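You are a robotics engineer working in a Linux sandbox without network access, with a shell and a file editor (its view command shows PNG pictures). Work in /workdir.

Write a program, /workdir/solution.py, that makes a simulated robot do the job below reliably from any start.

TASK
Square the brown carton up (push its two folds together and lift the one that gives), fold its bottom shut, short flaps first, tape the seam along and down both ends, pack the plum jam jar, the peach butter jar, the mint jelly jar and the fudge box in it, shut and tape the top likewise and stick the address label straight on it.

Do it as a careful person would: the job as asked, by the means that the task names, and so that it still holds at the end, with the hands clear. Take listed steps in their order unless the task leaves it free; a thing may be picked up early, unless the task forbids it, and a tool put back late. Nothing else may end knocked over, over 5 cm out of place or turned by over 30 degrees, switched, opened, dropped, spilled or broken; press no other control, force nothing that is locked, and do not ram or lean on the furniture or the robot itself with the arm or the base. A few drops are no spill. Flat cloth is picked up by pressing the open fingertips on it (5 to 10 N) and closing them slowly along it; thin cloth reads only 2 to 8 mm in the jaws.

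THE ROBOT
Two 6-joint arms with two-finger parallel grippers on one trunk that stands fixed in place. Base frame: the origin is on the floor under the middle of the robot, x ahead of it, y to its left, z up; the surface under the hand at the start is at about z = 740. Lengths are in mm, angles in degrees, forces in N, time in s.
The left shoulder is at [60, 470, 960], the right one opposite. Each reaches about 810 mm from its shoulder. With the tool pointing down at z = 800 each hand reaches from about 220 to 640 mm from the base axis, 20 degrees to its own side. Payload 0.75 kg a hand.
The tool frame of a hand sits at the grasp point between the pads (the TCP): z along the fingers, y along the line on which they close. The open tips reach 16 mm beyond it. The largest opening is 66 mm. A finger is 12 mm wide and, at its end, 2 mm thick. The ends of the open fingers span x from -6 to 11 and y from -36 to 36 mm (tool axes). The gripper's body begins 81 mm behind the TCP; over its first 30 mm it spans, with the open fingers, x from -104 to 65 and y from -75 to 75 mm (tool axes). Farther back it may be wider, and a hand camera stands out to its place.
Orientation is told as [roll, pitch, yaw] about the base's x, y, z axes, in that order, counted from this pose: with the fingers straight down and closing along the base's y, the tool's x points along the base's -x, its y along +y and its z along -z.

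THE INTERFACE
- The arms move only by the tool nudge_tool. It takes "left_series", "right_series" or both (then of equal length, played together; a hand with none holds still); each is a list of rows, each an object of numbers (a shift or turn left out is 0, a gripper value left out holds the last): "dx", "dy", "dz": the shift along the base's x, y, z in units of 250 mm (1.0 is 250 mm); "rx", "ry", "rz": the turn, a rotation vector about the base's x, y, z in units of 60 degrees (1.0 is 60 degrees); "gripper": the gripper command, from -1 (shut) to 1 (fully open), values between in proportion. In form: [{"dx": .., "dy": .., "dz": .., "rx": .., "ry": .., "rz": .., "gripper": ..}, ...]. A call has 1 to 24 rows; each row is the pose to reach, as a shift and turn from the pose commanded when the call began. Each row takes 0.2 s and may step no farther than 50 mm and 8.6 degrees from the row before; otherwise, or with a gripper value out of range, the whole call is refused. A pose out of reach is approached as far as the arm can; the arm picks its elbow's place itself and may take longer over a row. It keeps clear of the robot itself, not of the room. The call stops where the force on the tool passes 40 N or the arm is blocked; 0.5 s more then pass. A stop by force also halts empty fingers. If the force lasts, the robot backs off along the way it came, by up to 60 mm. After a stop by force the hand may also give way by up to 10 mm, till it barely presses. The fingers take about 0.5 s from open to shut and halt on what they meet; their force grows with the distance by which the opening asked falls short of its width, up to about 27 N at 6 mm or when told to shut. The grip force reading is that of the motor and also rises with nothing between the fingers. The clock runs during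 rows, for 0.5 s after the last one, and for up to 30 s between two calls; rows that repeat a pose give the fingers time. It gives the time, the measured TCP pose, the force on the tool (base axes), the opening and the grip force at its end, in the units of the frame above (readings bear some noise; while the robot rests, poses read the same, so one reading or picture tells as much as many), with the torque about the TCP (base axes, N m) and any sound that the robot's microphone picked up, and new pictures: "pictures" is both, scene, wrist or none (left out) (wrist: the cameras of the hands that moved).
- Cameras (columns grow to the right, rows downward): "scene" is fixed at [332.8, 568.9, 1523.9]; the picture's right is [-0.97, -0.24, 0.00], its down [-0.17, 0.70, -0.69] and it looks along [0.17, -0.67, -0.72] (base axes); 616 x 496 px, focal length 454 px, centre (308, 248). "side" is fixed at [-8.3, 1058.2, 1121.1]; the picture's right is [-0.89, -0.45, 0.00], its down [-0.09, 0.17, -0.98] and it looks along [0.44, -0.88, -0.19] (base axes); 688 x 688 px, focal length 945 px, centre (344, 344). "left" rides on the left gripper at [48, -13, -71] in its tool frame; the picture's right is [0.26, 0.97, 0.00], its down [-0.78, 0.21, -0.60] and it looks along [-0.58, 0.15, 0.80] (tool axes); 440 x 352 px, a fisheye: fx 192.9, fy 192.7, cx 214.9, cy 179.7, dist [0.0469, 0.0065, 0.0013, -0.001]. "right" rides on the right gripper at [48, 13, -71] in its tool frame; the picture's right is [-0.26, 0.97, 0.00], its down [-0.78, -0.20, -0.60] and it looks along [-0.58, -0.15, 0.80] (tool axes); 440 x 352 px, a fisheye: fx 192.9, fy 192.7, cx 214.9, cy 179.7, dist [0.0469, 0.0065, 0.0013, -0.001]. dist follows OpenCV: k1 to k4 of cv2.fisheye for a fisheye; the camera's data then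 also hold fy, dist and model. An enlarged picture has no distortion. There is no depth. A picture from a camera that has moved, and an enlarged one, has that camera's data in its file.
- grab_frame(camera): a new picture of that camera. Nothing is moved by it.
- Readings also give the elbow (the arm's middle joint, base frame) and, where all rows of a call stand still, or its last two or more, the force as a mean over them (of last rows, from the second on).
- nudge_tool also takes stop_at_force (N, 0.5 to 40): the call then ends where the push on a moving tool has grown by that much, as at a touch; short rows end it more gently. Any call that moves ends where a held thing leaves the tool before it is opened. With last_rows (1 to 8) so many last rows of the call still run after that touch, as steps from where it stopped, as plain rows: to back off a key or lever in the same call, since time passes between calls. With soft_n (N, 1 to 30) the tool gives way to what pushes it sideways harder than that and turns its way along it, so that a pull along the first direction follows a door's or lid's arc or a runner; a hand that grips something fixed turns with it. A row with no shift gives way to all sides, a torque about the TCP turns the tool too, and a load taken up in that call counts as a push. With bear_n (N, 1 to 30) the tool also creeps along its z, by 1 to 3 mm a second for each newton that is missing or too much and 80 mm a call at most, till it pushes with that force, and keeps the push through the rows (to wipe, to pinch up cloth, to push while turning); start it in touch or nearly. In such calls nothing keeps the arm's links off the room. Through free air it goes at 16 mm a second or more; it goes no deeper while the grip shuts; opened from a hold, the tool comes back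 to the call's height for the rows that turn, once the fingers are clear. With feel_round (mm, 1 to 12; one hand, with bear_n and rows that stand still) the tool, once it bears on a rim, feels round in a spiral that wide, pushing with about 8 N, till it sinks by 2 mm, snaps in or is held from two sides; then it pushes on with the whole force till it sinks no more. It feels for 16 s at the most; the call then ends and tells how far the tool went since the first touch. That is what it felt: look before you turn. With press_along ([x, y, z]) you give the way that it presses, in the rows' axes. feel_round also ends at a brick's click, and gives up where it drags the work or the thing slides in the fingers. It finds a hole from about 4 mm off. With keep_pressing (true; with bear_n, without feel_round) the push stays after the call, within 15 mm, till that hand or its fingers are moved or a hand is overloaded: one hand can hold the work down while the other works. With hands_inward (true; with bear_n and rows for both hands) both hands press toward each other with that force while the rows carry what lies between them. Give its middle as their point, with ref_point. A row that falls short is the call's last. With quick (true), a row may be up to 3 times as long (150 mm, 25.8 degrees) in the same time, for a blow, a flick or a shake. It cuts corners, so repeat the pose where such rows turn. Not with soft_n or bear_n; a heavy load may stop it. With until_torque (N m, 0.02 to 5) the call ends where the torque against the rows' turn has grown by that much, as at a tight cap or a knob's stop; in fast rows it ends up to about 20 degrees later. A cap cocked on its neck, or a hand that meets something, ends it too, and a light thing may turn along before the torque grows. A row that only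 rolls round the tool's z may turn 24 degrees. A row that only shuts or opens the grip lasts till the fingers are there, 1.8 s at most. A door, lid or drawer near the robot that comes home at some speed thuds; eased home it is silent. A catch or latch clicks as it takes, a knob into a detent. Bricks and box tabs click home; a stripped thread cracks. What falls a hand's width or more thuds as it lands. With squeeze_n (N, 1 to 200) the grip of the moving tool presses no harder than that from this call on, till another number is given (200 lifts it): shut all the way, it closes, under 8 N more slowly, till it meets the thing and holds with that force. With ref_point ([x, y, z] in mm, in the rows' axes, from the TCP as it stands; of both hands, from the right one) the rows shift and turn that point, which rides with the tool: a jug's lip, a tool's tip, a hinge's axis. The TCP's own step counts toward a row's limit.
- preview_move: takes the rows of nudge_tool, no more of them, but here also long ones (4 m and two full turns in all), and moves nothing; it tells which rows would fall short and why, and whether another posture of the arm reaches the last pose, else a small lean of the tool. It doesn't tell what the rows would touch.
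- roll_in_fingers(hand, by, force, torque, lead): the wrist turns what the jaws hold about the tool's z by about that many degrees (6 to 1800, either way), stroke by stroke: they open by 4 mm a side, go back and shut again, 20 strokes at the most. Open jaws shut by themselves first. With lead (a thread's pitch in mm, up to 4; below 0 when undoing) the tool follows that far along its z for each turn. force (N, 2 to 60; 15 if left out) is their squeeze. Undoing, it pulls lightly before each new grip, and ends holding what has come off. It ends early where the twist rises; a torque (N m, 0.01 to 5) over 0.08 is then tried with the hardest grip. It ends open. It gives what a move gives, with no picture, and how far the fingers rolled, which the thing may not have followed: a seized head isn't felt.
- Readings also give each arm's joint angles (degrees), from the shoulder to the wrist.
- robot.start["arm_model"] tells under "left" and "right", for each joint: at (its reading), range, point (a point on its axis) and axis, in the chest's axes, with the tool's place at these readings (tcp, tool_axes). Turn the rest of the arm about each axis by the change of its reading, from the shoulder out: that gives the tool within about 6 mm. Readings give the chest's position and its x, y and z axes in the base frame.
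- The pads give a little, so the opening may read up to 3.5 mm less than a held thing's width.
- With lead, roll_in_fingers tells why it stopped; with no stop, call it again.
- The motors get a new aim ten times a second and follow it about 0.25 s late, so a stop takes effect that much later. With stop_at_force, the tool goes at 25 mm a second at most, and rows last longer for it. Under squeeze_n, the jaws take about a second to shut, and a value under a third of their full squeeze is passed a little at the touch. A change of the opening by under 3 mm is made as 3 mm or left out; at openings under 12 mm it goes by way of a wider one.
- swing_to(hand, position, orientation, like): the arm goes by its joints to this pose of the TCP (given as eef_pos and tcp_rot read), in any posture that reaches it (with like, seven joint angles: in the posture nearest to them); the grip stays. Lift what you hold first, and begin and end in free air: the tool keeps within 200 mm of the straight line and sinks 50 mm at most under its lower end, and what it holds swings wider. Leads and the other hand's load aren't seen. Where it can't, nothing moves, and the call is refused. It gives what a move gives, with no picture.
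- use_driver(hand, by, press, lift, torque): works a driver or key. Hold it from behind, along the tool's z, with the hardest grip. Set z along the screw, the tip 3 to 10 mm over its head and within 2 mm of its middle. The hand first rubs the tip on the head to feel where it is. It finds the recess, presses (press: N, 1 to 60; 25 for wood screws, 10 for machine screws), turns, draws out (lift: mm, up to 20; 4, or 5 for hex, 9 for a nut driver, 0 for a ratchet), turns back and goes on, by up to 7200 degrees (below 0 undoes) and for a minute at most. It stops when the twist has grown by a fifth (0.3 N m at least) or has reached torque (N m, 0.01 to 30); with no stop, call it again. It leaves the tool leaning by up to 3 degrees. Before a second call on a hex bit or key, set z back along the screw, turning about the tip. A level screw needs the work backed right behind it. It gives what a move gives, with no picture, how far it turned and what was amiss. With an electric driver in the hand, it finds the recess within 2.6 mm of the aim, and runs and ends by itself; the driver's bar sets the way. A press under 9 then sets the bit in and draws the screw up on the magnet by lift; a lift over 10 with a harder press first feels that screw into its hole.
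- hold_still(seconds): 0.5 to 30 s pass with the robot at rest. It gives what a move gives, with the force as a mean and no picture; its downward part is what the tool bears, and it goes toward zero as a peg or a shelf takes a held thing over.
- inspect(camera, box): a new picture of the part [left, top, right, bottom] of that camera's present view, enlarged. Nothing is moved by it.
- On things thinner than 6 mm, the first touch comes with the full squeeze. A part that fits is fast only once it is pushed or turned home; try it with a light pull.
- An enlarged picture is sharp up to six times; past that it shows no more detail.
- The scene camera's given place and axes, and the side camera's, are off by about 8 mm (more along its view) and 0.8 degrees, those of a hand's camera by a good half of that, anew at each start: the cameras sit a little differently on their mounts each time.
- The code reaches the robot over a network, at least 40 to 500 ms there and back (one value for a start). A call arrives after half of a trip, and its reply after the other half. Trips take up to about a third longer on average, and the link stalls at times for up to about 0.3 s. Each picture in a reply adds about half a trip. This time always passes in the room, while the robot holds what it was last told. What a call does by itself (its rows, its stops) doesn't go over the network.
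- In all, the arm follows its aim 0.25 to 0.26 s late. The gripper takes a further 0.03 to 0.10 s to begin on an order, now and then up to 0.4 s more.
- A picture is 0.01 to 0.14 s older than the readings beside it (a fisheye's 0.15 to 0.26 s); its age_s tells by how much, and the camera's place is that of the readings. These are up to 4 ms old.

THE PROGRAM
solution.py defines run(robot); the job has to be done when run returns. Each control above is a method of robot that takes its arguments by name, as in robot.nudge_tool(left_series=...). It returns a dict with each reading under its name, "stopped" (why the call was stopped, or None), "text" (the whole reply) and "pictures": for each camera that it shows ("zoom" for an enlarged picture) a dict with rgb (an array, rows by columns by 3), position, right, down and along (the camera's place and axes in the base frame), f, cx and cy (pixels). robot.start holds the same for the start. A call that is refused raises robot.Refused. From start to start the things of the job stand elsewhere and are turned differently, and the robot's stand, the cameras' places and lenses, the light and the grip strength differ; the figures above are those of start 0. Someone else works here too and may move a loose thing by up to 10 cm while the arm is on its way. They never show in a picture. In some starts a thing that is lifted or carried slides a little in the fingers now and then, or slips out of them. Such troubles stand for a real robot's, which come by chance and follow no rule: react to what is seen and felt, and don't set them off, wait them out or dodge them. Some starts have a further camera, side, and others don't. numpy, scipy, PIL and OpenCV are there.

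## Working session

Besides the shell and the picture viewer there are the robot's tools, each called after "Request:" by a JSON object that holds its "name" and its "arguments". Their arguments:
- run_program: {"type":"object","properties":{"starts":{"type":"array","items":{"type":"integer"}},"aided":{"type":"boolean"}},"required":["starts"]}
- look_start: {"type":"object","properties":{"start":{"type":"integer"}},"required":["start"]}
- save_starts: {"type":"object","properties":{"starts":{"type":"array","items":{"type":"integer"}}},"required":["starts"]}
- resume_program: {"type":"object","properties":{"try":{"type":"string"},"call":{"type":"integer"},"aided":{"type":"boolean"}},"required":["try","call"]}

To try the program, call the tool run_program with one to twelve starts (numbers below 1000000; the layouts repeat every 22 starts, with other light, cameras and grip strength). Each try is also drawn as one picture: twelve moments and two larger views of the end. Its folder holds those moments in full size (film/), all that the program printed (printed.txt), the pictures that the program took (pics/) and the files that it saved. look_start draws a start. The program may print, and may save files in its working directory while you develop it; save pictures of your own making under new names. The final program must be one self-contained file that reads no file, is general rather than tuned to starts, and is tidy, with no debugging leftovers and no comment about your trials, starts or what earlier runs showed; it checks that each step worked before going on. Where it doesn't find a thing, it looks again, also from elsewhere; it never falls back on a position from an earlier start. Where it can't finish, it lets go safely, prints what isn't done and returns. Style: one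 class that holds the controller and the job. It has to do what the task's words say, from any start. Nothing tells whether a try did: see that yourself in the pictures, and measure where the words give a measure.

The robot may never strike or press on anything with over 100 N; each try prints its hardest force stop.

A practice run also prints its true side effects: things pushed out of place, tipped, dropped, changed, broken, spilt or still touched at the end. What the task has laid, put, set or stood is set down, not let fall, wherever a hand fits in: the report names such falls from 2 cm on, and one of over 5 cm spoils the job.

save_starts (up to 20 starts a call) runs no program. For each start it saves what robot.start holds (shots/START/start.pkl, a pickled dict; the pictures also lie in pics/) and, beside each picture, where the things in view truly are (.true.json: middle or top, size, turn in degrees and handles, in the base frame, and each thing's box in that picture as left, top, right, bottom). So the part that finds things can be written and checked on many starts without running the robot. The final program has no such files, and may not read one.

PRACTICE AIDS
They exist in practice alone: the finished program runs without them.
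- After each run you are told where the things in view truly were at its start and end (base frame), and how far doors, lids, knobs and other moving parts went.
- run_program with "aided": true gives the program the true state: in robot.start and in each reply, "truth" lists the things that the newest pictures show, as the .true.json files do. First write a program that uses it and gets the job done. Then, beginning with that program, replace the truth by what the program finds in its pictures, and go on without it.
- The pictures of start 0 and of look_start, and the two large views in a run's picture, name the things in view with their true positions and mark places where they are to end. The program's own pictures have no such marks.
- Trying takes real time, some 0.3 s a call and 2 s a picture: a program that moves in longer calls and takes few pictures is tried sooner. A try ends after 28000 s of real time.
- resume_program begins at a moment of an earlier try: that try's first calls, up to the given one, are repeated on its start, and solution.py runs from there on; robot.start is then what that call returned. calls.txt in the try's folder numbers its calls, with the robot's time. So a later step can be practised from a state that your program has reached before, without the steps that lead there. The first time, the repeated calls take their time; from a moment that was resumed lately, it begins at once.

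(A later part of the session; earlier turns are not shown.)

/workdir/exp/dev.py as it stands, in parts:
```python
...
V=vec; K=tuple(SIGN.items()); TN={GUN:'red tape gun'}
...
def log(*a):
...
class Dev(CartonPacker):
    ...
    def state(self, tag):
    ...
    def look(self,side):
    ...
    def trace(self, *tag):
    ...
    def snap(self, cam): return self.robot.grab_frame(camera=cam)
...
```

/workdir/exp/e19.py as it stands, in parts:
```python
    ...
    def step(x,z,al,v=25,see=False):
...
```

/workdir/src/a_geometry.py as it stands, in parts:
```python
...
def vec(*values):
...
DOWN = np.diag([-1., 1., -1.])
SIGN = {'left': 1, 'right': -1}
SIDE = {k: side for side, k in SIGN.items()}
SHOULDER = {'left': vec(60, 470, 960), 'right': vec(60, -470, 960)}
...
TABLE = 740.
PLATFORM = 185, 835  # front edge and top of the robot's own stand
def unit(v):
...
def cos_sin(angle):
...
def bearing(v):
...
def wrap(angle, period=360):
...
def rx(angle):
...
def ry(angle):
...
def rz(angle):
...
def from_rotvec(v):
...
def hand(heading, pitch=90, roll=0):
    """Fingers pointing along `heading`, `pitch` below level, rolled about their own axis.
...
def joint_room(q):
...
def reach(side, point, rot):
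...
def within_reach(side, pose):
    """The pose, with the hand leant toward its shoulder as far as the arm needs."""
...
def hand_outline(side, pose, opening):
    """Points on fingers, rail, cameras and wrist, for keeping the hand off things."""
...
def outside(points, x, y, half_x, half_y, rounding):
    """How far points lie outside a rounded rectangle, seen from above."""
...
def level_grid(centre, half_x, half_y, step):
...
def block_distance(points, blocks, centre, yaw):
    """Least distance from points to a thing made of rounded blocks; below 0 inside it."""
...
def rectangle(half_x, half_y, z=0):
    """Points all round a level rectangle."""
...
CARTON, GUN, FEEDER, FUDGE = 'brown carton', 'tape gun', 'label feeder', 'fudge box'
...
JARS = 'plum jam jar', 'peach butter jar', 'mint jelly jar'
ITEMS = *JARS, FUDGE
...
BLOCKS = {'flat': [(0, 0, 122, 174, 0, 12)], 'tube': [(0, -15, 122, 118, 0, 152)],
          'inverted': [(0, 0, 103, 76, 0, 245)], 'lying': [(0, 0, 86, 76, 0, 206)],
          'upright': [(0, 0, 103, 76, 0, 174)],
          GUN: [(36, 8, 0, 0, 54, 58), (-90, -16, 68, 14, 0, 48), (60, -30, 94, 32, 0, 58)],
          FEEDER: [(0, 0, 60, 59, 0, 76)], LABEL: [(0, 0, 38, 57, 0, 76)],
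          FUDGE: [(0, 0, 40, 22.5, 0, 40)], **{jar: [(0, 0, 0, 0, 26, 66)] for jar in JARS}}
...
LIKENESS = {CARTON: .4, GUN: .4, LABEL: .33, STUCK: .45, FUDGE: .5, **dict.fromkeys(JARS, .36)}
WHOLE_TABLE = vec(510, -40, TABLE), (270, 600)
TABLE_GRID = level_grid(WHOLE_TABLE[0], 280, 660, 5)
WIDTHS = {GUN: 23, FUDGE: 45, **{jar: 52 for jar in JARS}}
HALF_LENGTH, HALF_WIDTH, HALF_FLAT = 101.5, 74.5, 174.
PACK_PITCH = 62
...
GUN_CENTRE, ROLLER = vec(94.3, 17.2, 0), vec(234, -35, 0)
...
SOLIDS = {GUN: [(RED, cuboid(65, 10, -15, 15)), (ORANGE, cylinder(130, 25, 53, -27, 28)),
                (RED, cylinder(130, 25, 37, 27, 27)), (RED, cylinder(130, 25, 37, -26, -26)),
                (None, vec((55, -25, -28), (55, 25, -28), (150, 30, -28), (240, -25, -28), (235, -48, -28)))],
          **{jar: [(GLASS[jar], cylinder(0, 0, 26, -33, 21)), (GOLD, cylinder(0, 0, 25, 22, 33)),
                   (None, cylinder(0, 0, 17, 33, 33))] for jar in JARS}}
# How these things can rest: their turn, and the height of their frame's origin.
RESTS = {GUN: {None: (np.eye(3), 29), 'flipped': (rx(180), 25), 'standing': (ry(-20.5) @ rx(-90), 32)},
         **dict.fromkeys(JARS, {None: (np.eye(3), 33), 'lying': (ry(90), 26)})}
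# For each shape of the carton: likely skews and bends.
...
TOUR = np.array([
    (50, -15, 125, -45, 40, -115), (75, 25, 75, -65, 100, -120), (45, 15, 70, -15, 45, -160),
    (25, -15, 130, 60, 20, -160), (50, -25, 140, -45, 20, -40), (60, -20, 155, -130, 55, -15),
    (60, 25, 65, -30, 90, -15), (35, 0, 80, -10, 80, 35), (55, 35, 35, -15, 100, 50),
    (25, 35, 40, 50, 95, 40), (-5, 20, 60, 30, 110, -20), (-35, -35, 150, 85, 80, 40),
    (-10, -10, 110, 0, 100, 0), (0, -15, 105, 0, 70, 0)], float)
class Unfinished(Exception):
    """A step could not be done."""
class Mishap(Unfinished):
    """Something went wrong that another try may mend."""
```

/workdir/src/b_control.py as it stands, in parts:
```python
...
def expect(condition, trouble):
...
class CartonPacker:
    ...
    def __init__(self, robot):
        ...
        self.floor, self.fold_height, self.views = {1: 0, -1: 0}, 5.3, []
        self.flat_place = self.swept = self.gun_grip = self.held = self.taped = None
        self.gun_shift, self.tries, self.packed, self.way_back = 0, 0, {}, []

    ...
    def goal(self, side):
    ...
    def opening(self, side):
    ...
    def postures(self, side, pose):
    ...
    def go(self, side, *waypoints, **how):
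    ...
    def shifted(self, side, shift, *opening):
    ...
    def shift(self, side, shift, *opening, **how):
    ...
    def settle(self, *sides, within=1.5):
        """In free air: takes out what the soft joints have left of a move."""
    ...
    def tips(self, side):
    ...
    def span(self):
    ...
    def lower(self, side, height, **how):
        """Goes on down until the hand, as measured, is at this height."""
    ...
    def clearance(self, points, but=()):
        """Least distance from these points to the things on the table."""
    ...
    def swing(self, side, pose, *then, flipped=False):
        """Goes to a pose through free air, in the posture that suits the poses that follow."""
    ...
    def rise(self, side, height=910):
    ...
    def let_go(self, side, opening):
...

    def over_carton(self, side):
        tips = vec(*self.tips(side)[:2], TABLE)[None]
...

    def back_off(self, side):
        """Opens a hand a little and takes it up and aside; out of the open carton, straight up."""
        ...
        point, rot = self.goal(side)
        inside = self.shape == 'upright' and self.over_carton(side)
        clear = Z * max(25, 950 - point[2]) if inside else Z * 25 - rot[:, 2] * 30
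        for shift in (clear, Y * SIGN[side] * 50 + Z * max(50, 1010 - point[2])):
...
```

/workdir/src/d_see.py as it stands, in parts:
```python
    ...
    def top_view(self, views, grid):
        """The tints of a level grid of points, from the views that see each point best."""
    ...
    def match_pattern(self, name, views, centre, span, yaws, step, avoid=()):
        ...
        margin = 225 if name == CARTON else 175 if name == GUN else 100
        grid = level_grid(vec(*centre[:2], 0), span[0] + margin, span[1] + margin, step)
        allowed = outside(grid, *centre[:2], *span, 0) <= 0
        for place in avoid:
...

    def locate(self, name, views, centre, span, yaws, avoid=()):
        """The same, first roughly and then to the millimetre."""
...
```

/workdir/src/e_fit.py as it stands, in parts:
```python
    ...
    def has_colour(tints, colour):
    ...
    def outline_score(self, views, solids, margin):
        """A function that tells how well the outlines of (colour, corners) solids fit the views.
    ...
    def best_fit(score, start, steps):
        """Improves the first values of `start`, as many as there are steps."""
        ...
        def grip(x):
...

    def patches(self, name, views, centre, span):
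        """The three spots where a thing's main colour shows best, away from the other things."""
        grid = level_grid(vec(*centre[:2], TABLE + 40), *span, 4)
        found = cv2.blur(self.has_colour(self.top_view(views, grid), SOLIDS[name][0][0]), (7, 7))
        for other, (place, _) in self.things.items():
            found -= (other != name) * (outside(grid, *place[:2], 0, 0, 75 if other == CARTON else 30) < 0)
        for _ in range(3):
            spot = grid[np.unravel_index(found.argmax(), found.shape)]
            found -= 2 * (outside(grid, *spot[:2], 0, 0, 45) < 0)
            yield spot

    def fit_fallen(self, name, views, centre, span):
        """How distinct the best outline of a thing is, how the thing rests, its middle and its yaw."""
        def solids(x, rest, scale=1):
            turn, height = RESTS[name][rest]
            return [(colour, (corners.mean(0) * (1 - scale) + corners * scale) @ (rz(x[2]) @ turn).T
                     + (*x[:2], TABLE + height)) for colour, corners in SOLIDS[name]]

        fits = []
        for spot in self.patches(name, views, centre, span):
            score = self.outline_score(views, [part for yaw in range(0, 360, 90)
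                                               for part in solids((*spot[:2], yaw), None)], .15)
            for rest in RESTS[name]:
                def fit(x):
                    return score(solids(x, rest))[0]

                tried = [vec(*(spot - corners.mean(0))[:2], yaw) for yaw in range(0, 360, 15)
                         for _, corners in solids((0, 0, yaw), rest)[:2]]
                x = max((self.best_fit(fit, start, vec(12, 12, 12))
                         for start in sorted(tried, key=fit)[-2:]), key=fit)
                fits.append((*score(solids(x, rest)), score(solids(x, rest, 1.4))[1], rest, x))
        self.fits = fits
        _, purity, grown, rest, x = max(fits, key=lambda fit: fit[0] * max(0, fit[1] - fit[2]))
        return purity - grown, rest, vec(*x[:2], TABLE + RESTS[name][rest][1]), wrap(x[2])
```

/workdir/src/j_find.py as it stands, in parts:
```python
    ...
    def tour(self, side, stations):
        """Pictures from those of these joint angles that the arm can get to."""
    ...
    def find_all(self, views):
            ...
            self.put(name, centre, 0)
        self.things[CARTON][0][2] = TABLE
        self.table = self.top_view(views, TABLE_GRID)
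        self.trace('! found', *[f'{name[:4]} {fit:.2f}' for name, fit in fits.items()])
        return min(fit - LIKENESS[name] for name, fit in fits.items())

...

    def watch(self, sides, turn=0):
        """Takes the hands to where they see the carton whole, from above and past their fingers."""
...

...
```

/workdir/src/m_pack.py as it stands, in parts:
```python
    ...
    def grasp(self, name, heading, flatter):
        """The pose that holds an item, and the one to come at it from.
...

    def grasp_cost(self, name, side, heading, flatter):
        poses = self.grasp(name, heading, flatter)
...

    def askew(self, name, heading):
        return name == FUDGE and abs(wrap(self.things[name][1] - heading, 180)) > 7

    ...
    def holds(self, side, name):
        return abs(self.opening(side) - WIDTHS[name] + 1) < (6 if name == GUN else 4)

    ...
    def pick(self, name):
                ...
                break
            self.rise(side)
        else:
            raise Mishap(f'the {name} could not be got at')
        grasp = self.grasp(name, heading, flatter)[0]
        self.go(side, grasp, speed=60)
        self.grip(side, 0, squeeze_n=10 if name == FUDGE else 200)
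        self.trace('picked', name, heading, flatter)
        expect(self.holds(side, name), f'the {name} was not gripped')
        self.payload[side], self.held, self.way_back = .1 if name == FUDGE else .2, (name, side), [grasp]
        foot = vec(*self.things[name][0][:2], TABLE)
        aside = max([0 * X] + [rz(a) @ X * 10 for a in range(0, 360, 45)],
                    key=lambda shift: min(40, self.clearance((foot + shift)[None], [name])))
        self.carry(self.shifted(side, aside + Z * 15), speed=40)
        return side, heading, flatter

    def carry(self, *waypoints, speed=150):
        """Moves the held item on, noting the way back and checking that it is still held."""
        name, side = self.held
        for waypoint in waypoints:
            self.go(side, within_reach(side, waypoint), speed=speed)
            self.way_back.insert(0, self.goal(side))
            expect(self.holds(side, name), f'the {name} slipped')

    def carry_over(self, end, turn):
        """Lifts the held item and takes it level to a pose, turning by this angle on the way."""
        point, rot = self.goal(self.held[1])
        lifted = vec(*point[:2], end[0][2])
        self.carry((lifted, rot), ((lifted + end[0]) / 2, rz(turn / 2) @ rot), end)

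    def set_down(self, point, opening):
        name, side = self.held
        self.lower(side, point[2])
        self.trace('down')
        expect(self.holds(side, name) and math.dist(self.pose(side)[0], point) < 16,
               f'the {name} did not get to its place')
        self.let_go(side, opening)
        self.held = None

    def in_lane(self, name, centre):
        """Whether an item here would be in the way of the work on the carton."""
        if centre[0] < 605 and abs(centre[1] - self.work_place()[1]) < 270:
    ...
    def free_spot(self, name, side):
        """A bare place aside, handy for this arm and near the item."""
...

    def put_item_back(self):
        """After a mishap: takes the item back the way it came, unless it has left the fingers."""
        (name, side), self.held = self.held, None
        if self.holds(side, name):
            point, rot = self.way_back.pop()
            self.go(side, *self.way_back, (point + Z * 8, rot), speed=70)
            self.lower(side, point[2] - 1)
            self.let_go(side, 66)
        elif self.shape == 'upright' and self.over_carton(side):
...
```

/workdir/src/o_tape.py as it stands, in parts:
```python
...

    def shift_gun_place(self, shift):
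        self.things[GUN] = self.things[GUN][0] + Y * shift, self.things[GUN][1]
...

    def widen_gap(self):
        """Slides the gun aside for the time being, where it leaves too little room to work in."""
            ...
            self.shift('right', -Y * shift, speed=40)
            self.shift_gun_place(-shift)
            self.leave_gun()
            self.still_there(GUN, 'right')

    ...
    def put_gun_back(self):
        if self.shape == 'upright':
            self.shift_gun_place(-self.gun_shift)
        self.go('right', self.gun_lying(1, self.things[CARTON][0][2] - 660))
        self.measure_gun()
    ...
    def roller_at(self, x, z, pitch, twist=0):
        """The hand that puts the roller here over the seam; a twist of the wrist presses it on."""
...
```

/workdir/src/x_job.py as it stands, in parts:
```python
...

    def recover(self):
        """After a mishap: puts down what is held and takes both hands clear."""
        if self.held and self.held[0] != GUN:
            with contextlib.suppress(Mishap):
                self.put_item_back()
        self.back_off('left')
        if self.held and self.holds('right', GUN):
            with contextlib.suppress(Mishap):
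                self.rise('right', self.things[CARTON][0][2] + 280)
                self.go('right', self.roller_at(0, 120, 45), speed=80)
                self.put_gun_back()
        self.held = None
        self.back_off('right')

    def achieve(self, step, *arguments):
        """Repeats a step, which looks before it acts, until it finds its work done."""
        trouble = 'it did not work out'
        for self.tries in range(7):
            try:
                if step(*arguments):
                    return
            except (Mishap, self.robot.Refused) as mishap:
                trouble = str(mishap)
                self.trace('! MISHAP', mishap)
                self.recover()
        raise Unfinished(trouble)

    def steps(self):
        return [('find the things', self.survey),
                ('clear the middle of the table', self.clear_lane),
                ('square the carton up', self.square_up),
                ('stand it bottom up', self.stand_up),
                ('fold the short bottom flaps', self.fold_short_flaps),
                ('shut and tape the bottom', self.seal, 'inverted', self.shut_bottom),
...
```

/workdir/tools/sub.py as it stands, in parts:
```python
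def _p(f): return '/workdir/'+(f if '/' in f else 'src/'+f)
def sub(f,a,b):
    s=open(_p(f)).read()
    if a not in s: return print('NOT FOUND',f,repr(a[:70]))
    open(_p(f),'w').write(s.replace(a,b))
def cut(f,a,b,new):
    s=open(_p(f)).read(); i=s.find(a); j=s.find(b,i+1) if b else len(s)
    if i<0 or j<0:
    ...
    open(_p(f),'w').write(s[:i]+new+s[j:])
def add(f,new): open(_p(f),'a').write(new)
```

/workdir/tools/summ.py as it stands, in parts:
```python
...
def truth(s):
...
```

```bash
cd /workdir && cat > /tmp/ed.py <<'E'
exec(open('/workdir/tools/sub.py').read())
sub('a_geometry.py',"""# How these things can rest: their turn, and the height of their frame's origin.
RESTS = {GUN: {None: (np.eye(3), 29), 'flipped': (rx(180), 25), 'standing': (ry(-20.5) @ rx(-90), 32)},
""","""# How these things can rest: their turn, and the height of their middle.
RESTS = {GUN: {None: (np.eye(3), 29), 'flipped': (rx(180), 26), 'standing': (ry(-20.5) @ rx(-90), 49)},
""")
sub('a_geometry.py',"HALF_LENGTH, HALF_WIDTH, HALF_FLAT = 101.5, 74.5, 174.","HALF_LENGTH, HALF_WIDTH, HALF_FLAT, BOTTOM = 101.5, 74.5, 174., 7")
cut('e_fit.py',"    def patches(",None,'''    def patches(self, name, views, centre, span):
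        """The spots where a thing's main colour shows best, apart from the other things."""
        grid = level_grid(vec(*centre[:2], TABLE + 35), *span, 4)
        found = cv2.blur(self.has_colour(self.top_view(views, grid), SOLIDS[name][0][0]), (7, 7))
        while found.max() > -2:
            spot = grid[np.unravel_index(found.argmax(), found.shape)]
            found[outside(grid, *spot[:2], 0, 0, 45) < 0] = -2
            if self.clearance(spot[None], [name, CARTON]) > 0:
                yield spot

    def fit_fallen(self, name, views, centre, span):
        """How distinct the best outline of a thing is, how the thing rests, its middle and its yaw."""
        def solids(x, rest, scale=1):
            turn, height = RESTS[name][rest]
            return [(colour, (corners * scale - corners.mean(0) * (scale - 1) - GUN_CENTRE * (name == GUN))
                     @ (rz(x[2]) @ turn).T + (*x[:2], floor + height)) for colour, corners in SOLIDS[name]]

        fits = []
        for spot in itertools.islice(self.patches(name, views, centre, span), 3):
            floor = TABLE + BOTTOM * self.inside(spot)
            score = self.outline_score(views, [part for yaw in range(0, 360, 90)
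                                               for part in solids((*spot[:2], yaw), None, 1.2)], .15)
            for rest, (_, height) in RESTS[name].items():
                def fit(x):
                    return score(solids(x, rest))[0]

                tried = [vec(*(spot - corners.mean(0))[:2], yaw) for yaw in range(0, 360, 15)
                         for _, corners in solids((0, 0, yaw), rest)[:2]]
                x = max((self.best_fit(fit, start, vec(12, 12, 12))
                         for start in sorted(tried, key=fit)[-2:]), key=fit)
                total, purity = score(solids(x, rest))
                distinct = np.clip(purity - score(solids(x, rest, 1.4))[1], 0, 2.5 * max(purity, 0))
                fits.append((total * distinct, distinct, rest, vec(*x[:2], floor + height), wrap(x[2])))
        return max(fits, key=lambda fit: fit[0])[1:]
''')
sub('d_see.py',"""        grid = level_grid(vec(*centre[:2], 0), span[0] + margin, span[1] + margin, step)
""","""        floor = BOTTOM * (name in ITEMS and self.inside(centre))
        grid = level_grid(vec(*centre[:2], floor), span[0] + margin, span[1] + margin, step)
""")
cut('b_control.py',"    def over_carton(","    def back_off",'''    def inside(self, point):
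        """Whether a point lies in the upright carton, or over it."""
        return self.shape == 'upright' and block_distance(
            vec(*point[:2], TABLE)[None], BLOCKS['upright'], *self.things[CARTON]) < 0

''')
sub('b_control.py',"""        inside = self.shape == 'upright' and self.over_carton(side)
        clear = Z * max(25, 950 - point[2]) if inside else""","""        clear = Z * max(25, 950 - point[2]) if self.inside(self.tips(side)) else""")
sub('b_control.py',"self.gun_grip = self.held = self.taped = None","self.gun_grip = self.held = self.lost = self.taped = None")
sub('b_control.py',"self.gun_shift, self.tries, self.packed, self.way_back = 0, 0, {}, []","self.gun_home, self.tries, self.packed, self.way_back = None, 0, {}, []")
cut('j_find.py',"        self.rise(side)\n        self.search(name, side)","    def watch(",'''        self.rise(side)
        if self.search(name, side):
            self.lost = name, side
            raise Mishap(f'the {name} had fallen over')
        if name == GUN:
            self.gun_home = self.things[GUN]
        return False

    def search(self, name, side, span=130):
        """Finds a thing again, near where it was or anywhere. If it has fallen over, tells how."""
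        centre, yaw = self.things[name]
        others = [self.things[other][0] for other in JARS if other != name]
        yaws = [0] if name in JARS else yaw + np.arange(0, 360, 10)
        views, area = [], (centre, (span, span))
        for turn in (0, 45, -45, None):
            if turn is None:
                views, area = views + self.tour(side, TOUR), WHOLE_TABLE
            else:
                heading = bearing(centre - SHOULDER[side]) + turn
                back = 160 if turn and not self.inside(centre) else 50
                point = vec(*centre[:2], 1010) - rz(heading) @ X * back
                point[0] = max(point[0], 270)
                self.swing(side, within_reach(side, (point, hand(heading, 75))))
                self.grip(side, 66)
                views.append(self.look(side))
            fit, seen, turned = self.locate(name, views, *area, yaws, others)
            self.trace('! searched', name, round(fit, 2), seen - centre, turned - yaw)
            if name in RESTS and fit < .6:
                if len(views) < 3:
                    continue
                distinct, rest, *place = self.fit_fallen(name, views, *area)
                self.trace('! fallen', round(distinct, 2), rest, *place)
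                if rest and distinct > .5:
                    self.put(name, *place)
                    return rest
            if fit > LIKENESS[name] + .08:
                return self.put(name, seen, turned)
        raise Unfinished(f'the {name} was not found again')

''')
sub('j_find.py',"""        self.things[CARTON][0][2] = TABLE
        self.table = self.top_view(views, TABLE_GRID)
""","""        self.things[CARTON][0][2] = TABLE
        self.table, self.gun_home = self.top_view(views, TABLE_GRID), self.things[GUN]
""")
cut('m_pack.py',"    def grasp_cost(","    def askew(",'''    def strain(self, name, side, poses, farthest=590):
        """How awkward a pose at a thing and the one to come from are, and how tight the room is."""
        joints = [self.postures(side, pose)[0] for pose in poses]
        if reach(side, *poses[0]) > farthest or min(map(joint_room, joints)) < 5:
            return math.inf
        outline = np.vstack([hand_outline(side, pose, 66) for pose in poses])
        inside = self.inside(poses[0][0])
        room = min(self.clearance(outline, [name] + [CARTON] * inside), outline[:, 2].min() - TABLE + 10,
                   np.maximum(outline[:, 0] - PLATFORM[0], outline[:, 2] - PLATFORM[1]).min())
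        if inside:  # the flaps above the walls give way
            local = (outline - self.things[CARTON][0]) @ rz(self.things[CARTON][1])
            within = local[:, 2].clip(0) / 4 - outside(local, 0, 0, HALF_LENGTH, HALF_WIDTH, 0)
            room = min(room, np.maximum(within, local[:, 2] - 74).min())
        return (4 * max(0, 15 - room) + 2 * max(0, 22 - min(q[4] for q in joints))
                + (max(abs(q[3]) for q in joints) + abs(joints[0][5]) + reach(side, poses[0][0], DOWN)) / 20)

    def grasp_cost(self, name, side, heading, flatter):
        return (self.strain(name, side, self.grasp(name, heading, flatter))
                + 2 * abs(flatter) + 25 * self.askew(name, heading))

''')
sub('m_pack.py',"(6 if name == GUN else 4)","(4 if name in JARS else 6)")
sub('a_geometry.py',"FUDGE: 45, **","FUDGE: 44, **")
cut('m_pack.py',"    def put_item_back(",None,'''    def put_item_back(self):
        """After a mishap: takes the item back the way it came."""
        side, (point, rot) = self.held[1], self.way_back.pop()
        self.go(side, *self.way_back, (point + Z * 8, rot), speed=70)
        self.lower(side, point[2] - 1)
        self.let_go(side, 66)
        self.held = None
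''')
cut('o_tape.py',"    def shift_gun_place(","    def widen_gap","")
sub('o_tape.py',"            self.shift_gun_place(-shift)\n","            self.put(GUN, self.things[GUN][0] - Y * shift, self.things[GUN][1])\n")
sub('o_tape.py',"            self.shift_gun_place(-self.gun_shift)\n","            self.put(GUN, *self.gun_home)\n")
open('/workdir/src/q_rescue.py','w').write('''
    # ------------------------------------------------------------------ fetching what has fallen

    def take_hold(self, side, pose, before):
        """Comes down to a pose by way of the one before it, and shuts the fingers."""
        self.swing(side, within_reach(side, (before[0] + Z * 120, before[1])))
        self.go(side, within_reach(side, before) + (66,), speed=80)
        self.settle(side)
        self.go(side, pose, speed=50)
        self.grip(side, 0, squeeze_n=200)

    def rescue_jar(self, name, rest):
        """Takes a jar that has fallen over, or into the carton, and stands it up at a free spot.

        One that the hand can't take from the lid's end is first laid down with its lid nearer.
        """
        def poses(centre, axes, pitch, roll):
            rot = axes @ hand(0, pitch, roll)
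            point = centre + axes[:, 2] * 12 - rot[:, 2] * 8
            return (point, rot), (point - 45 * rot[:, 2], rot)

        def best(side, options):
            return min(((self.strain(name, side, way), way) for way in options), key=lambda way: way[0])

        (centre, yaw), (turn, height), ways = self.things[name], RESTS[name][rest], []
        centre = vec(*centre[:2], TABLE + height + BOTTOM * self.inside(centre))
        for side in SIGN:
            spot = self.free_spot(name, side)
            inward = bearing(SHOULDER[side] - spot)
            for hold in itertools.product((-40, -20, 0, 24, 32, 40, 50, 62, 76, 90), (0, 180)):
                upright = hold[0] > 0
                cost, take = best(side, [poses(centre, rz(yaw) @ turn @ rz(a), *hold)
                                         for a in range(0, 360, 15)])
                more, put = best(side, [poses(spot + Z * 33, rz(a), *hold) for a in range(0, 360, 15)]
                                 if upright else
                                 [poses(spot + Z * 26, rz(inward + a) @ ry(90) @ rz(over), *hold)
                                  for a in range(-90, 91, 30) for over in (0, 180)])
                ways.append((cost + more + 50 * (not upright), side, spot, take, put[0]))
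        cost, side, spot, take, (point, rot) = min(ways, key=lambda way: way[0])
        if cost == math.inf:
            raise Unfinished(f'the {name} fell out of reach')
        self.trace('! rescue', side, round(cost), take[0][1][:, 2], rot[:, 2], spot)
        self.take_hold(side, *take)
        expect(self.holds(side, name), f'the {name} was not gripped')
        self.payload[side], self.held, self.way_back = .2, (name, side), [take[0]]
        self.carry(self.shifted(side, Z * 200), speed=80)
        self.swing(side, within_reach(side, (point + Z * 150, rot)))
        self.way_back = [(point, rot)]
        self.put(name, spot, 0)
        self.carry((point + Z * 15, rot), speed=80)
        self.set_down(point - Z, 66)
        self.go(side, (point - 45 * rot[:, 2], rot), speed=60)
        self.rise(side)

    def fetch_gun(self, rest, home):
        pass

    def retrieve(self):
        """Finds the thing that has left the fingers, and sets it where it can be taken as usual."""
        name, side = self.lost
        for _ in range(6):
            rest = self.search(name, side, 240 if name == GUN else 170)
            centre, yaw = self.things[name]
            if name == FUDGE and self.inside(centre):
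                self.packed[name] = side
            if name in JARS and (rest or self.inside(centre)):
                self.rescue_jar(name, rest)
            elif name == GUN and (rest or abs(wrap(yaw - self.gun_home[1])) > 20
                                  or math.dist(centre[:2], self.gun_home[0][:2]) > 60):
                self.fetch_gun(rest)
            else:
                self.lost = None
                return
        raise Unfinished(f'the {name} could not be fetched')
''')
cut('x_job.py',"    def recover(","    def steps(",'''    def recover(self):
        """After a mishap: puts down what is held, notes what is lost, and takes both hands clear."""
        name, side = self.held or (None, None)
        with contextlib.suppress(Mishap):
            if name in ITEMS and self.holds(side, name):
                self.put_item_back()
        self.back_off('left')
        with contextlib.suppress(Mishap):
            if name == GUN and self.holds(side, name):
                self.rise(side, self.things[CARTON][0][2] + 280)
                self.go(side, self.roller_at(0, 120, 45), speed=80)
                self.put_gun_back()
        if self.held:
            self.lost, self.held = self.held, None
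            self.put(name, self.last_held, 0)
        self.back_off('right')

    def achieve(self, step, *arguments):
        """Repeats a step, which looks before it acts, until it finds its work done."""
        trouble = 'it did not work out'
        for self.tries in range(7):
            try:
                if self.lost:
                    self.retrieve()
                if step(*arguments):
                    return
            except (Mishap, self.robot.Refused) as mishap:
                trouble = str(mishap)
                self.trace('! MISHAP', mishap)
                self.recover()
        raise Unfinished(trouble)

''')
E
python3 /tmp/ed.py; sed -n 1,60p src/k_open.py; grep -n "gun_shift\|self.held" src/*.py
```

```text
    # ------------------------------------------------------------------ opening the carton

    def at(self, x, y, z, rot, *opening):
        """Fingertips at a place in the carton's frame."""
        centre, yaw = self.things[CARTON]
        return tips_at(centre + rz(yaw) @ vec(x, y, z), rz(yaw) @ rot, *opening)

    def gap(self):
        """The y of the gun's left side and of the feeder's right side."""
        (gun, _), (feeder, yaw) = self.things[GUN], self.things[FEEDER]
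        return gun[1] + 65, feeder[1] - np.abs(cos_sin(yaw)).sum() * 60

    def work_place(self):
        """Where the carton stands for taping and packing."""
        low, high = self.gap()
        return vec(400, max(min(-5, high - 190), low + 130, -35), 0)

    @staticmethod
    def on_fold(k, inward, z, lean=None):
        """Place and attitude of open fingers at the flat carton's left (1) or right (-1) fold."""
        lean = 14.5 - 1.5 * k if lean is None else lean
        return 0, k * (HALF_FLAT - inward), z + 10.5 * cos_sin(lean)[1], hand(-k * 90, 90 - lean)

    def next_stop(self, yaw):
        """Where the flat carton is slid to: far turns are made where there is most room."""
        place, heading = self.flat_place
        if abs(yaw - heading) > 58:
            return vec(430, sum(self.gap()) / 2, TABLE), yaw + np.sign(heading - yaw) * 58
        return place, heading

    def fold_room(self, centre, yaw):
        """How clear of gun and feeder the flat carton is, with a hand beside each fold."""
        shape = np.vstack([rectangle(122, 174), rectangle(70, 110)] + [
            hand_outline(side, tips_at(vec(x, y, z), rot), 66)
            for side, k in SIGN.items() for x, y, z, rot in [self.on_fold(k, -12, 0)]])
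        return self.clearance(shape @ rz(yaw).T + centre, (CARTON,) + ITEMS)

    def plan_squaring(self):
        """Chooses where the flat carton is to lie, and notes what it sweeps on its way there."""
        self.flat_place = min(
            ((vec(x, y, TABLE), yaw) for x, y, yaw in itertools.product(
                range(375, 511, 15), range(-120, 161, 8), range(-15, 16, 5))),
            key=lambda place: (5 * max(0, 15 - self.fold_room(*place)) + abs(place[0][0] - 450) / 6
                               + abs(place[0][1]) / 10 + abs(place[1]) / 2))
        centre, yaw = self.things[CARTON]
        self.swept = rectangle(122, 240) @ rz(self.flat_place[1]).T + self.flat_place[0]
        while True:
            place, heading = self.next_stop(yaw)
            self.swept = np.vstack([self.swept] + [
                rectangle(122, 174) @ rz(yaw + (heading - yaw) * t).T + centre + (place - centre) * t
                for t in np.linspace(.2, 1, 5)])
            centre, yaw = place, heading
            if yaw == self.flat_place[1]:
                return

    def line_up_flat(self):
        """Slides the flat carton, under both hands, to where its folds can be got at."""
        for _ in range(12):
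            centre, yaw = self.find_carton('flat')
src/b_control.py:25:        self.flat_place = self.swept = self.gun_grip = self.held = self.lost = self.taped = None
src/m_pack.py:103:        self.payload[side], self.held, self.way_back = .1 if name == FUDGE else .2, (name, side), [grasp]
src/m_pack.py:112:        name, side = self.held
src/m_pack.py:120:        point, rot = self.goal(self.held[1])
src/m_pack.py:125:        name, side = self.held
src/m_pack.py:131:        self.held = None
src/m_pack.py:217:        side, (point, rot) = self.held[1], self.way_back.pop()
src/m_pack.py:221:        self.held = None
src/o_tape.py:53:        self.payload['right'], self.held = .45, (GUN, 'right')
src/o_tape.py:67:        self.held = None
src/q_rescue.py:45:        self.payload[side], self.held, self.way_back = .2, (name, side), [take[0]]
src/x_job.py:6:        name, side = self.held or (None, None)
src/x_job.py:16:        if self.held:
src/x_job.py:17:            self.lost, self.held = self.held, None
```

```bash
cd /workdir && cat > /tmp/ed.py <<'E'
exec(open('/workdir/tools/sub.py').read())
cut('x_job.py',"    def recover(","    def achieve(",'''    def recover(self):
        """After a mishap: puts back what is held, notes what is lost, and takes both hands clear."""
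        name, side = self.held or (None, 'right')
        self.back_off(SIDE[-SIGN[side]])
        with contextlib.suppress(Mishap):
            if name in ITEMS and self.holds(side, name):
                self.put_item_back()
            elif name and self.holds(side, name):
                self.rise(side, self.things[CARTON][0][2] + 280)
                self.go(side, self.roller_at(0, 120, 45), speed=80)
                self.put_gun_back()
        if self.held:
            self.lost, self.held = self.held, None
            self.put(name, self.tips(side), 0)
        self.back_off(side)

''')
sub('b_control.py',"self.gun_home, self.tries, self.packed, self.way_back = None, 0, {}, []","self.tries, self.packed, self.way_back = 0, {}, []\n        self.gun_home = self.gun_place = None  # where it is to end, and where it lies meanwhile")
sub('j_find.py',"""        if name == GUN:
            self.gun_home = self.things[GUN]
""","""        seen, turn = self.things[name]
        if name == GUN and math.dist(seen[:2], centre[:2]) > 35:
            self.gun_home = self.gun_home[0] + seen - centre, turn
""")
sub('j_find.py',"self.table, self.gun_home = self.top_view(views, TABLE_GRID), self.things[GUN]","self.gun_home = self.gun_place = self.things[GUN]\n        self.table = self.top_view(views, TABLE_GRID)")
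sub('o_tape.py',"        self.payload['right'], self.held = .45, (GUN, 'right')\n","        self.payload['right'], self.held, self.gun_place = .45, (GUN, 'right'), self.things[GUN]\n")
sub('m_pack.py',"def strain(self, name, side, poses, farthest=590):","def strain(self, name, side, poses, opening=66, farthest=590):")
sub('m_pack.py',"hand_outline(side, pose, 66) for pose in poses])\n        inside","hand_outline(side, pose, opening) for pose in poses])\n        inside")
sub('q_rescue.py',"def take_hold(self, side, pose, before):","def take_hold(self, name, side, pose, before):")
sub('q_rescue.py',"+ (66,), speed=80)","+ (48 if name == GUN else 66,), speed=80)")
sub('q_rescue.py',"self.take_hold(side, *take)","self.take_hold(name, side, *take)")
cut('q_rescue.py',"    def fetch_gun(","    def retrieve(",'''    def laying_down(self, roll, angle):
        """The hand on the end of the handle, with the gun's nose at its place and its end raised."""
        centre, yaw = self.gun_place
        c, s = cos_sin(angle)
        point = vec(*centre[:2], TABLE) + rz(yaw) @ vec(153 - 292 * c, -GUN_CENTRE[1], 292 * s + 29 * c)
        return point, hand(yaw, 84 - angle / 2, roll)

    def fetch_gun(self, rest):
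        """Takes the fallen gun by its handle, to carry it back or first to bring it within reach."""
        (centre, yaw), (turn, height), ways = self.things[GUN], RESTS[GUN][rest], []
        centre, axes = vec(*centre[:2], TABLE + height), rz(yaw) @ turn
        along = axes[:, 0]
        level = rz(yaw) @ ry(-math.degrees(math.asin(along[2])))
        for u, lean, pitch, roll in itertools.product(
                (-45, -15, 15, 45), range(-60, 61, 10), range(40, 141, 10), (0, 180)):
            rot = level @ rx(lean) @ hand(0, pitch, roll)
            point = centre + axes @ (X * u - GUN_CENTRE) - rot[:, 2] * 4
            poses = (point, rot), (point - 45 * rot[:, 2], rot)
            local = (hand_outline('right', poses[0], 48) - centre) @ axes
            room = block_distance(np.c_[local[:, :2], TABLE + 29 + np.abs(local[:, 2])], BLOCKS[GUN], 0 * X, 0)
            end = 180 * (rot[:, 1] @ axes[:, 1] < 0)
            carry = (u == -45 and abs(lean) < 15 and rest != 'standing' and all(
                joint_room(self.postures('right', self.laying_down(end, a))[0]) > 3 for a in (0, 40, 80)))
            ways.append((self.strain(GUN, 'right', poses, 48, 601) + 4 * max(0, 6 - room) + abs(lean) / 4
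                         + abs(pitch - 90) / 4 + 60 * (not carry), poses, carry, end))
        cost, poses, carry, end = min(ways, key=lambda way: way[0])
        if cost == math.inf:
            raise Unfinished('the tape gun fell out of reach')
        self.trace('! fetch', round(cost), poses[0][0], poses[0][1][:, 2] * 10, carry, end)
        self.take_hold(GUN, 'right', *poses)
        self.trace('took')
        expect(12 < self.opening('right') < 40, 'the tape gun was not gripped')
        if carry:
            self.carry_gun_back(along, end)
        else:
            self.drag_gun(along, rest)
        self.let_go('right', 50)
        self.shift('right', -70 * self.goal('right')[1][:, 2], speed=80)
        self.rise('right', 950)

    @staticmethod
    def drawn_in(point, distance):
        """The point, brought to within this distance of the right shoulder as seen from above."""
        out = (point - SHOULDER['right']) * (1, 1, 0)
        return point - unit(out) * max(0, np.linalg.norm(out) - distance)

    def drag_gun(self, along, rest):
        """Draws the gun nearer over the table; if it stands on its roll, lays it over."""
        (centre, yaw), (point, rot) = self.things[GUN], self.goal('right')
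        way = self.drawn_in(point, 560) - point
        outline = rectangle(140, 50, 20) @ rz(yaw).T + (*centre[:2], TABLE)
        way = max((rz(a) @ way for a in (0, 20, -20, 40, -40)),
                  key=lambda way: min(15, *[self.clearance(outline + way * t, [GUN]) for t in (.5, 1)]))
        self.go('right', (point + way + Z * 3, rot), speed=50)
        self.put(GUN, centre + way, yaw)
        self.trace('dragged', way)
        if rest == 'standing':
            point = vec(*(point + way)[:2], TABLE + 34)
            ends = [(point + np.cross(along, Z) * 30 * k, from_rotvec(along * 50 * k) @ rot) for k in (1, -1)]
            self.go('right', min(ends, key=lambda end: self.strain(GUN, 'right', [end], 30, 601)), turn=20)
            self.trace('toppled')

    def carry_gun_back(self, along, roll):
        """Lifts the gun by the end of its handle till it hangs, and lays it down nose first."""
        point, rot = self.goal('right')
        upright = rz(bearing(rot[:, 1]) - 90) @ DOWN
        self.payload['right'] = .45
        for angle in (20, 45, 70):
            c, s = cos_sin(angle)
            raised = self.drawn_in(point + along * 280 * (1 - c) + Z * 280 * s, 700 - 3 * angle)
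            self.go('right', within_reach('right', (raised, upright)), speed=80)
            self.trace('raised', angle)
        above = vec(*self.drawn_in(self.gun_place[0], 430)[:2], 1120)
        self.go('right', (vec(*self.drawn_in(raised, 450)[:2], 1120), upright), (above, upright), speed=80)
        self.trace('hanging')
        self.swing('right', (above, hand(self.gun_place[1], 90, roll)))
        point, rot = self.laying_down(roll, 80)
        self.go('right', (point + Z * 60, rot), speed=80)
        self.settle('right', within=4)
        self.trace('over')
        self.go('right', *[self.laying_down(roll, a) for a in range(80, -1, -10)], speed=60)
        self.trace('laid')
        self.put(GUN, *self.gun_place)

''')
sub('q_rescue.py',"self.gun_home[1])) > 20","self.gun_place[1])) > 20")
sub('q_rescue.py',"self.gun_home[0][:2]) > 60","self.gun_place[0][:2]) > 50")
E
python3 /tmp/ed.py; cat > exp/r1.py <<'E'
class R(Dev):
    def trace(b,*tag):
        if not str(tag[0]).startswith('!'):
            b.snap('scene'); t=b.fresh.get(TN.get(b.lost[0],b.lost[0])) if b.lost else None
            if t: tag+=('T',b.own(t['centre']).round(),t['yaw'],t['tilt'])
        Dev.trace(b,*tag)
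def run(robot):
    b=R(robot); b.cams={}; b.step='x'; name=NAME
    if name==GUN:
        st=[x for x in [HOME]][0]; b.gun_home=b.gun_place=(V(*st,796),6)
    b.lost=name,SIDE[1 if b.things[name][0][1]>0 and name!=GUN else -1]
    try: b.achieve(lambda:True); b.snap('scene'); log('END',b.truth[TN.get(name,name)])
    except Exception as e: log('FAILED',repr(e),traceback.format_exc()[-600:]); b.snap('scene')
    finally: pickle.dump(dict(views=b.saved,errors=b.errors,tint=b.table_tint,gauge=b.gauge),open('views.pkl','wb'))
E
cat > rs <<'E'
#!/bin/bash
# ./rs START TAG : build the rescue test from run 90
cd /workdir
H=$(python3 - <<P
import json,pickle,base64,zlib
st=[x for x in map(json.loads,open('/workdir/runs/090_start$1/state.txt')) if x[0]=='survey'][-1][2]
d=pickle.loads(zlib.decompress(base64.b64decode(st))); c=d['things']['tape gun'][0]
print("HOME=(%.0f,%.0f); NAME=%s"%(c[0],c[1],{'gun':'GUN','plum':'JARS[0]','peac':'JARS[1]','mint':'JARS[2]'}['$2']))
P
)
(echo "$H"; cat exp/r1.py) > /tmp/r.py; ./mk /tmp/r.py "" "" 90 $1 $2
E
chmod +x rs; ./rs 112 gun
```

```text
resume /workdir/runs/090_start112 118
```

Request:
{"name": "resume_program", "arguments": {"try": "090_start112", "call": 118, "aided": true}}

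```text
start 112: the program ran to its end; ended at 294 s after 64 calls; force stops 0; side effects: none; picture: runs/091_start112/film.png
truly, at the start (base frame, mm): brown carton middle [465.0, 82.0, 742.0], turned -90.0 degrees; plum jam jar middle [665.0, 209.0, 773.0], turned -21.0 degrees; brown carton inside top [423.0, 82.0, 816.0], turned -90.0 degrees; peach butter jar middle [664.0, 446.0, 773.0], turned -117.0 degrees; mint jelly jar middle [583.0, -393.0, 773.0], turned -55.0 degrees; fudge box middle [712.0, -365.0, 760.0], turned 94.0 degrees; address label middle [415.0, 380.0, 815.0], turned -90.0 degrees; label feeder middle [441.0, 380.0, 777.0], turned -90.0 degrees; brown carton left bottom flap middle [384.0, 110.0, 748.0], turned to 0.0 degrees (shut 90.0, open 0.0); brown carton left wall middle [465.0, 110.0, 748.0], turned to 2.0 degrees (shut 90.0, open 0.0); brown carton front bottom flap middle [380.0, 82.0, 742.0], turned to 0.0 degrees (shut 90.0, open 0.0); brown carton left top flap middle [546.0, 110.0, 748.0], turned to 0.0 degrees (shut 90.0, open 0.0); brown carton back bottom flap middle [380.0, -62.0, 751.0], turned to 0.0 degrees (shut 90.0, open 0.0); brown carton right bottom flap middle [384.0, -90.0, 744.0], turned to -0.0 degrees (shut 90.0, open 0.0); brown carton front top flap middle [550.0, 82.0, 742.0], turned to 0.0 degrees (shut 90.0, open 0.0); brown carton back wall middle [465.0, -62.0, 751.0], turned to 178.0 degrees (shut 90.0, open 0.0)
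truly, at the end (base frame, mm): brown carton middle [442.0, 113.0, 742.0], turned -88.0 degrees; plum jam jar middle [665.0, 209.0, 773.0], turned -21.0 degrees; brown carton inside top [400.0, 112.0, 816.0], turned -88.0 degrees; peach butter jar middle [664.0, 446.0, 773.0], turned -117.0 degrees; mint jelly jar middle [583.0, -393.0, 773.0], turned -55.0 degrees; fudge box middle [712.0, -366.0, 760.0], turned 94.0 degrees; address label middle [415.0, 380.0, 815.0], turned -90.0 degrees; red tape gun middle [497.0, -258.0, 769.0], turned 4.0 degrees; label feeder middle [441.0, 380.0, 777.0], turned -90.0 degrees; brown carton right wall middle [448.0, -60.0, 744.0], turned to 2.0 degrees (shut 90.0, open 0.0); brown carton right bottom flap middle [367.0, -62.0, 744.0], turned to 0.2 degrees (shut 90.0, open 0.0); brown carton back wall middle [447.0, -32.0, 751.0], turned to 178.0 degrees (shut 90.0, open 0.0); brown carton back bottom flap middle [362.0, -35.0, 751.0], turned to 0.2 degrees (shut 90.0, open 0.0); brown carton back top flap middle [532.0, -29.0, 751.0], turned to -0.3 degrees (shut 90.0, open 0.0)
truly, parts that move: brown carton left bottom flap turns from 90 (shut) to 0 (open) degrees: 0 at the start, 0 to 0 on the way, 0 at the end; brown carton left wall turns from 90 (shut) to 0 (open) degrees: 2 at the start, 2 to 2 on the way, 2 at the end; brown carton front bottom flap turns from 90 (shut) to 0 (open) degrees: 0 at the start, 0 to 0.2 on the way, 0.2 at the end; brown carton left top flap turns from 90 (shut) to 0 (open) degrees: 0 at the start, 0 to 0 on the way, 0 at the end; brown carton back bottom flap turns from 90 (shut) to 0 (open) degrees: 0 at the start, 0 to 0.2 on the way, 0.2 at the end; brown carton right bottom flap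 turns from 90 (shut) to 0 (open) degrees: -0 at the start, -0 to 0.2 on the way, 0.2 at the end; brown carton front top flap turns from 90 (shut) to 0 (open) degrees: 0 at the start, 0 to 0.5 on the way, 0.5 at the end; brown carton back wall turns from 90 (shut) to 0 (open) degrees: 178 at the start, 178 to 178 on the way, 178 at the end
```

```bash
cd /workdir && cut -c1-230 runs/091_start112/log.txt; ls runs/091_start112/pics | tr '\n' ' '
```

```text
! searched tape gun 0.36 [ 10. -35. 27.] 1.5
! searched tape gun 0.35 [ 8.3 -36.7 27. ] 1.5
! searched tape gun 0.35 [ 8.3 -36.7 27. ] 1.5
! fallen 0.85 flipped [ 577.5 -296.3 766. ] -168.32272680921108
! fetch 97 [ 657.3 -297.4 769.8] [ 3.3 0.7 -9.4] False 0
took T [ 577. -295. 769.] -169.0 180 | l e[ 1 -1 10] F[-1 0 1] o66 | r e[2 0 0] F[-6 -1 3] o22
dragged [-56.5 25. 0. ] T [ 520. -270. 769.] -169.0 179 | l e[ 1 -1 10] F[0 1 0] o66 | r e[ 0 -1 -5] F[ 4 1 -4] o22
! searched tape gun 0.36 [200. 46.7 30. ] 183.0
! searched tape gun 0.36 [ 56.7 -18.3 30. ] 181.5
! searched tape gun 0.37 [51.7 10. 30. ] 141.5
! fallen 0.88 flipped [ 522.3 -271.3 766. ] -167.80374706958844
! fetch 38 [ 660.7 -259. 769.8] [ 3.3 0.7 -9.4] True 0
took T [ 521. -270. 767.] -168.0 176 | l e[ 1 -1 11] F[0 1 1] o66 | r e[1 0 1] F[-8 -3 2] o22
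raised 20 T [ 506. -270. 806.] -169.0 164 | l e[ 1 -1 11] F[0 0 0] o66 | r e[ 0 0 -8] F[ 1 0 -6] o22
raised 45 T [ 474. -277. 859.] -169.0 137 | l e[ 1 -1 11] F[1 0 0] o66 | r e[ 1 1 -2] F[ 0 0 -6] o22
raised 70 T [ 411. -291. 894.] -169.0 118 | l e[ 1 -1 11] F[ 0 0 -1] o66 | r e[ 0 2 -3] F[ 6 3 -2] o22
hanging T [ 377. -274. 981.] -168.0 118 | l e[ 1 -1 11] F[ 0 -1 0] o66 | r e[ 2 0 -3] F[6 3 0] o22
over T [ 647. -239. 949.] 5.0 71 | l e[ 1 -1 11] F[-1 0 0] o66 | r e[ 1 0 -1] F[-5 -4 -5] o22
laid T [ 498. -251. 770.] 4.0 1 | l e[ 1 -1 11] F[0 0 0] o66 | r e[8 5 6] F[-6 -3 8] o22
! searched tape gun 0.64 [8.3 5. 0. ] 0.0
END {'name': 'red tape gun', 'centre': [497.0, -258.0, 769.0], 'size': [307.0, 125.0, 58.0], 'yaw': 4.0, 'tilt': 0, 'foot_top_z': [740.0, 798.0], 'handles': [[405.0, -282.0, 769.0]]}
147_right.json 147_right.png 152_right.json 152_right.png 156_right.json 156_right.png 162_scene.json 162_scene.png 164_scene.json 164_scene.png 171_right.json 171_right.png 176_right.json 176_right.png 180_right.json 180_right.png 188_scene.json 188_scene.png 190_scene.json 190_scene.png 192_scene.json 192_scene.png 194_scene.json 194_scene.png 196_scene.json 196_scene.png 200_scene.json 200_scene.png 203_scene.json 203_scene.png 210_right.json 210_right.png 211_scene.json 211_scene.png 
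```

```bash
cd /workdir && cat > rs <<'E'
#!/usr/bin/env python3
# ./rs START:TAG ... : one rescue test for several resume points of run 90 (chosen by the robot's time)
import json,pickle,base64,zlib,sys,glob
S={}
for a in sys.argv[1:]:
    s,tag=a.split(':'); d='/workdir/runs/090_start'+s; al=list(map(json.loads,open(d+'/state.txt')))
    c=pickle.loads(zlib.decompress(base64.b64decode([x for x in al if x[0]=='survey'][-1][2])))['things']['tape gun'][0]
    _,t,st=[x for x in al if x[0]==tag][-1]
    n=[l.split()[0] for l in open(d+'/calls.txt') if l.split()[0].isdigit() and float(l.split()[1])<=t+.051][-1]
    print(a,n,end='; '); S[t]=st,(float(c[0]),float(c[1])),tag
src=''.join(open(f).read() for f in sorted(glob.glob('/workdir/src/[a-y]_*.py')))
open('/workdir/solution.py','w').write(src+'\nST=None\nSTS=%r\n'%S+open('/workdir/exp/dev.py').read()+open('/workdir/exp/r1.py').read())
E
python3 - <<'E'
exec(open('/workdir/tools/sub.py').read())
cut('exp/r1.py',"    b=R(robot)","    b.lost=name","""    global ST
    ST,home,tag=STS[min(STS,key=lambda t:abs(t-robot.start['time']))]; name=[n for n in ITEMS+('gun',) if n.startswith(tag)][0].replace('gun',GUN)
    b=R(robot); b.cams={}; b.step='x'; b.gun_home=b.gun_place=(V(*home,796),6)
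""")
sub('exp/r1.py',"log('END',b.truth[TN.get(name,name)])","log('END',home,*[b.truth[TN.get(name,name)][k] for k in('centre','yaw','tilt')])")
E
./rs 111:gun 113:gun 114:gun 115:gun 117:gun 118:gun 119:gun 116:gun 110:gun 112:peac 114:peac 114:mint 118:peac 119:plum
```

```text
111:gun 118; 113:gun 116; 114:gun 117; 115:gun 117; 117:gun 116; 118:gun 118; 119:gun 118; 116:gun 116; 110:gun 116; 112:peac 178; 114:peac 190; 114:mint 220; 118:peac 177; 119:plum 147; 
```

Request:
{"name": "resume_program", "arguments": {"try": "090_start111", "call": 118, "aided": true}}

```text
start 111: the program ran to its end; ended at 214 s after 5 calls; force stops 0; side effects: none; picture: runs/092_start111/film.png
truly, at the start (base frame, mm): brown carton middle [465.0, 32.0, 742.0], turned -90.0 degrees; plum jam jar middle [465.0, 185.0, 773.0], turned -122.0 degrees; brown carton inside top [423.0, 32.0, 816.0], turned -90.0 degrees; peach butter jar middle [686.0, 249.0, 773.0], turned 137.0 degrees; mint jelly jar middle [575.0, -487.0, 773.0], turned 116.0 degrees; fudge box middle [468.0, -491.0, 760.0], turned -56.0 degrees; address label middle [415.0, 330.0, 815.0], turned -90.0 degrees; brown carton back bottom flap middle [380.0, -112.0, 751.0], turned to 0.0 degrees (shut 90.0, open 0.0); brown carton back wall middle [465.0, -112.0, 751.0], turned to 178.0 degrees (shut 90.0, open 0.0); brown carton left bottom flap middle [384.0, 60.0, 748.0], turned to 0.0 degrees (shut 90.0, open 0.0); brown carton front bottom flap middle [380.0, 32.0, 742.0], turned to 0.0 degrees (shut 90.0, open 0.0); label feeder middle [441.0, 330.0, 777.0], turned -90.0 degrees; brown carton left wall middle [465.0, 60.0, 748.0], turned to 2.0 degrees (shut 90.0, open 0.0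); red tape gun middle [489.0, -313.0, 769.0], turned 6.0 degrees; brown carton back top flap middle [550.0, -112.0, 751.0], turned to 0.0 degrees (shut 90.0, open 0.0); brown carton left top flap middle [546.0, 60.0, 748.0], turned to 0.0 degrees (shut 90.0, open 0.0)
truly, at the end (base frame, mm): brown carton middle [462.0, 32.0, 743.0], turned -90.0 degrees; plum jam jar middle [465.0, 185.0, 773.0], turned -122.0 degrees; brown carton inside top [420.0, 31.0, 817.0], turned -90.0 degrees; peach butter jar middle [686.0, 249.0, 773.0], turned 137.0 degrees; mint jelly jar middle [575.0, -487.0, 773.0], turned 116.0 degrees; fudge box middle [468.0, -491.0, 760.0], turned -56.0 degrees; address label middle [415.0, 330.0, 815.0], turned -90.0 degrees; red tape gun middle [628.0, -72.0, 777.0], turned -179.0 degrees; brown carton back top flap middle [549.0, -112.0, 750.0], turned to 0.6 degrees (shut 90.0, open 0.0); brown carton back wall middle [464.0, -113.0, 750.0], turned to 178.0 degrees (shut 90.0, open 0.0); brown carton front top flap middle [548.0, 33.0, 743.0], turned to 0.6 degrees (shut 90.0, open 0.0); brown carton left top flap middle [543.0, 61.0, 750.0], turned to -0.7 degrees (shut 90.0, open 0.0); brown carton left wall middle [462.0, 60.0, 749.0], turned to 2.0 degrees (shut 90.0, open 0.0); brown carton back bottom flap middle [379.0, -113.0, 750.0], turned to 0.1 degrees (shut 90.0, open 0.0); label feeder middle [441.0, 330.0, 777.0], turned -90.0 degrees; leaflet middle [874.0, 1.0, 873.0], turned -89.0 degrees
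truly, parts that move: brown carton back bottom flap turns from 90 (shut) to 0 (open) degrees: 0 at the start, 0 to 0.1 on the way, 0.1 at the end; brown carton back wall turns from 90 (shut) to 0 (open) degrees: 178 at the start, 178 to 178 on the way, 178 at the end; brown carton left bottom flap turns from 90 (shut) to 0 (open) degrees: 0 at the start, 0 to 0 on the way, 0 at the end; brown carton front bottom flap turns from 90 (shut) to 0 (open) degrees: 0 at the start, 0 to 0.2 on the way, 0.2 at the end; brown carton left wall turns from 90 (shut) to 0 (open) degrees: 2 at the start, 2 to 2 on the way, 2 at the end; brown carton back top flap turns from 90 (shut) to 0 (open) degrees: 0 at the start, 0 to 0.6 on the way, 0.6 at the end; brown carton left top flap turns from 90 (shut) to 0 (open) degrees: 0 at the start, -0.7 to 0 on the way, -0.7 at the end; brown carton front top flap turns from 90 (shut) to 0 (open) degrees: 0 at the start, 0 to 0.6 on the way, 0.6 at the end
```

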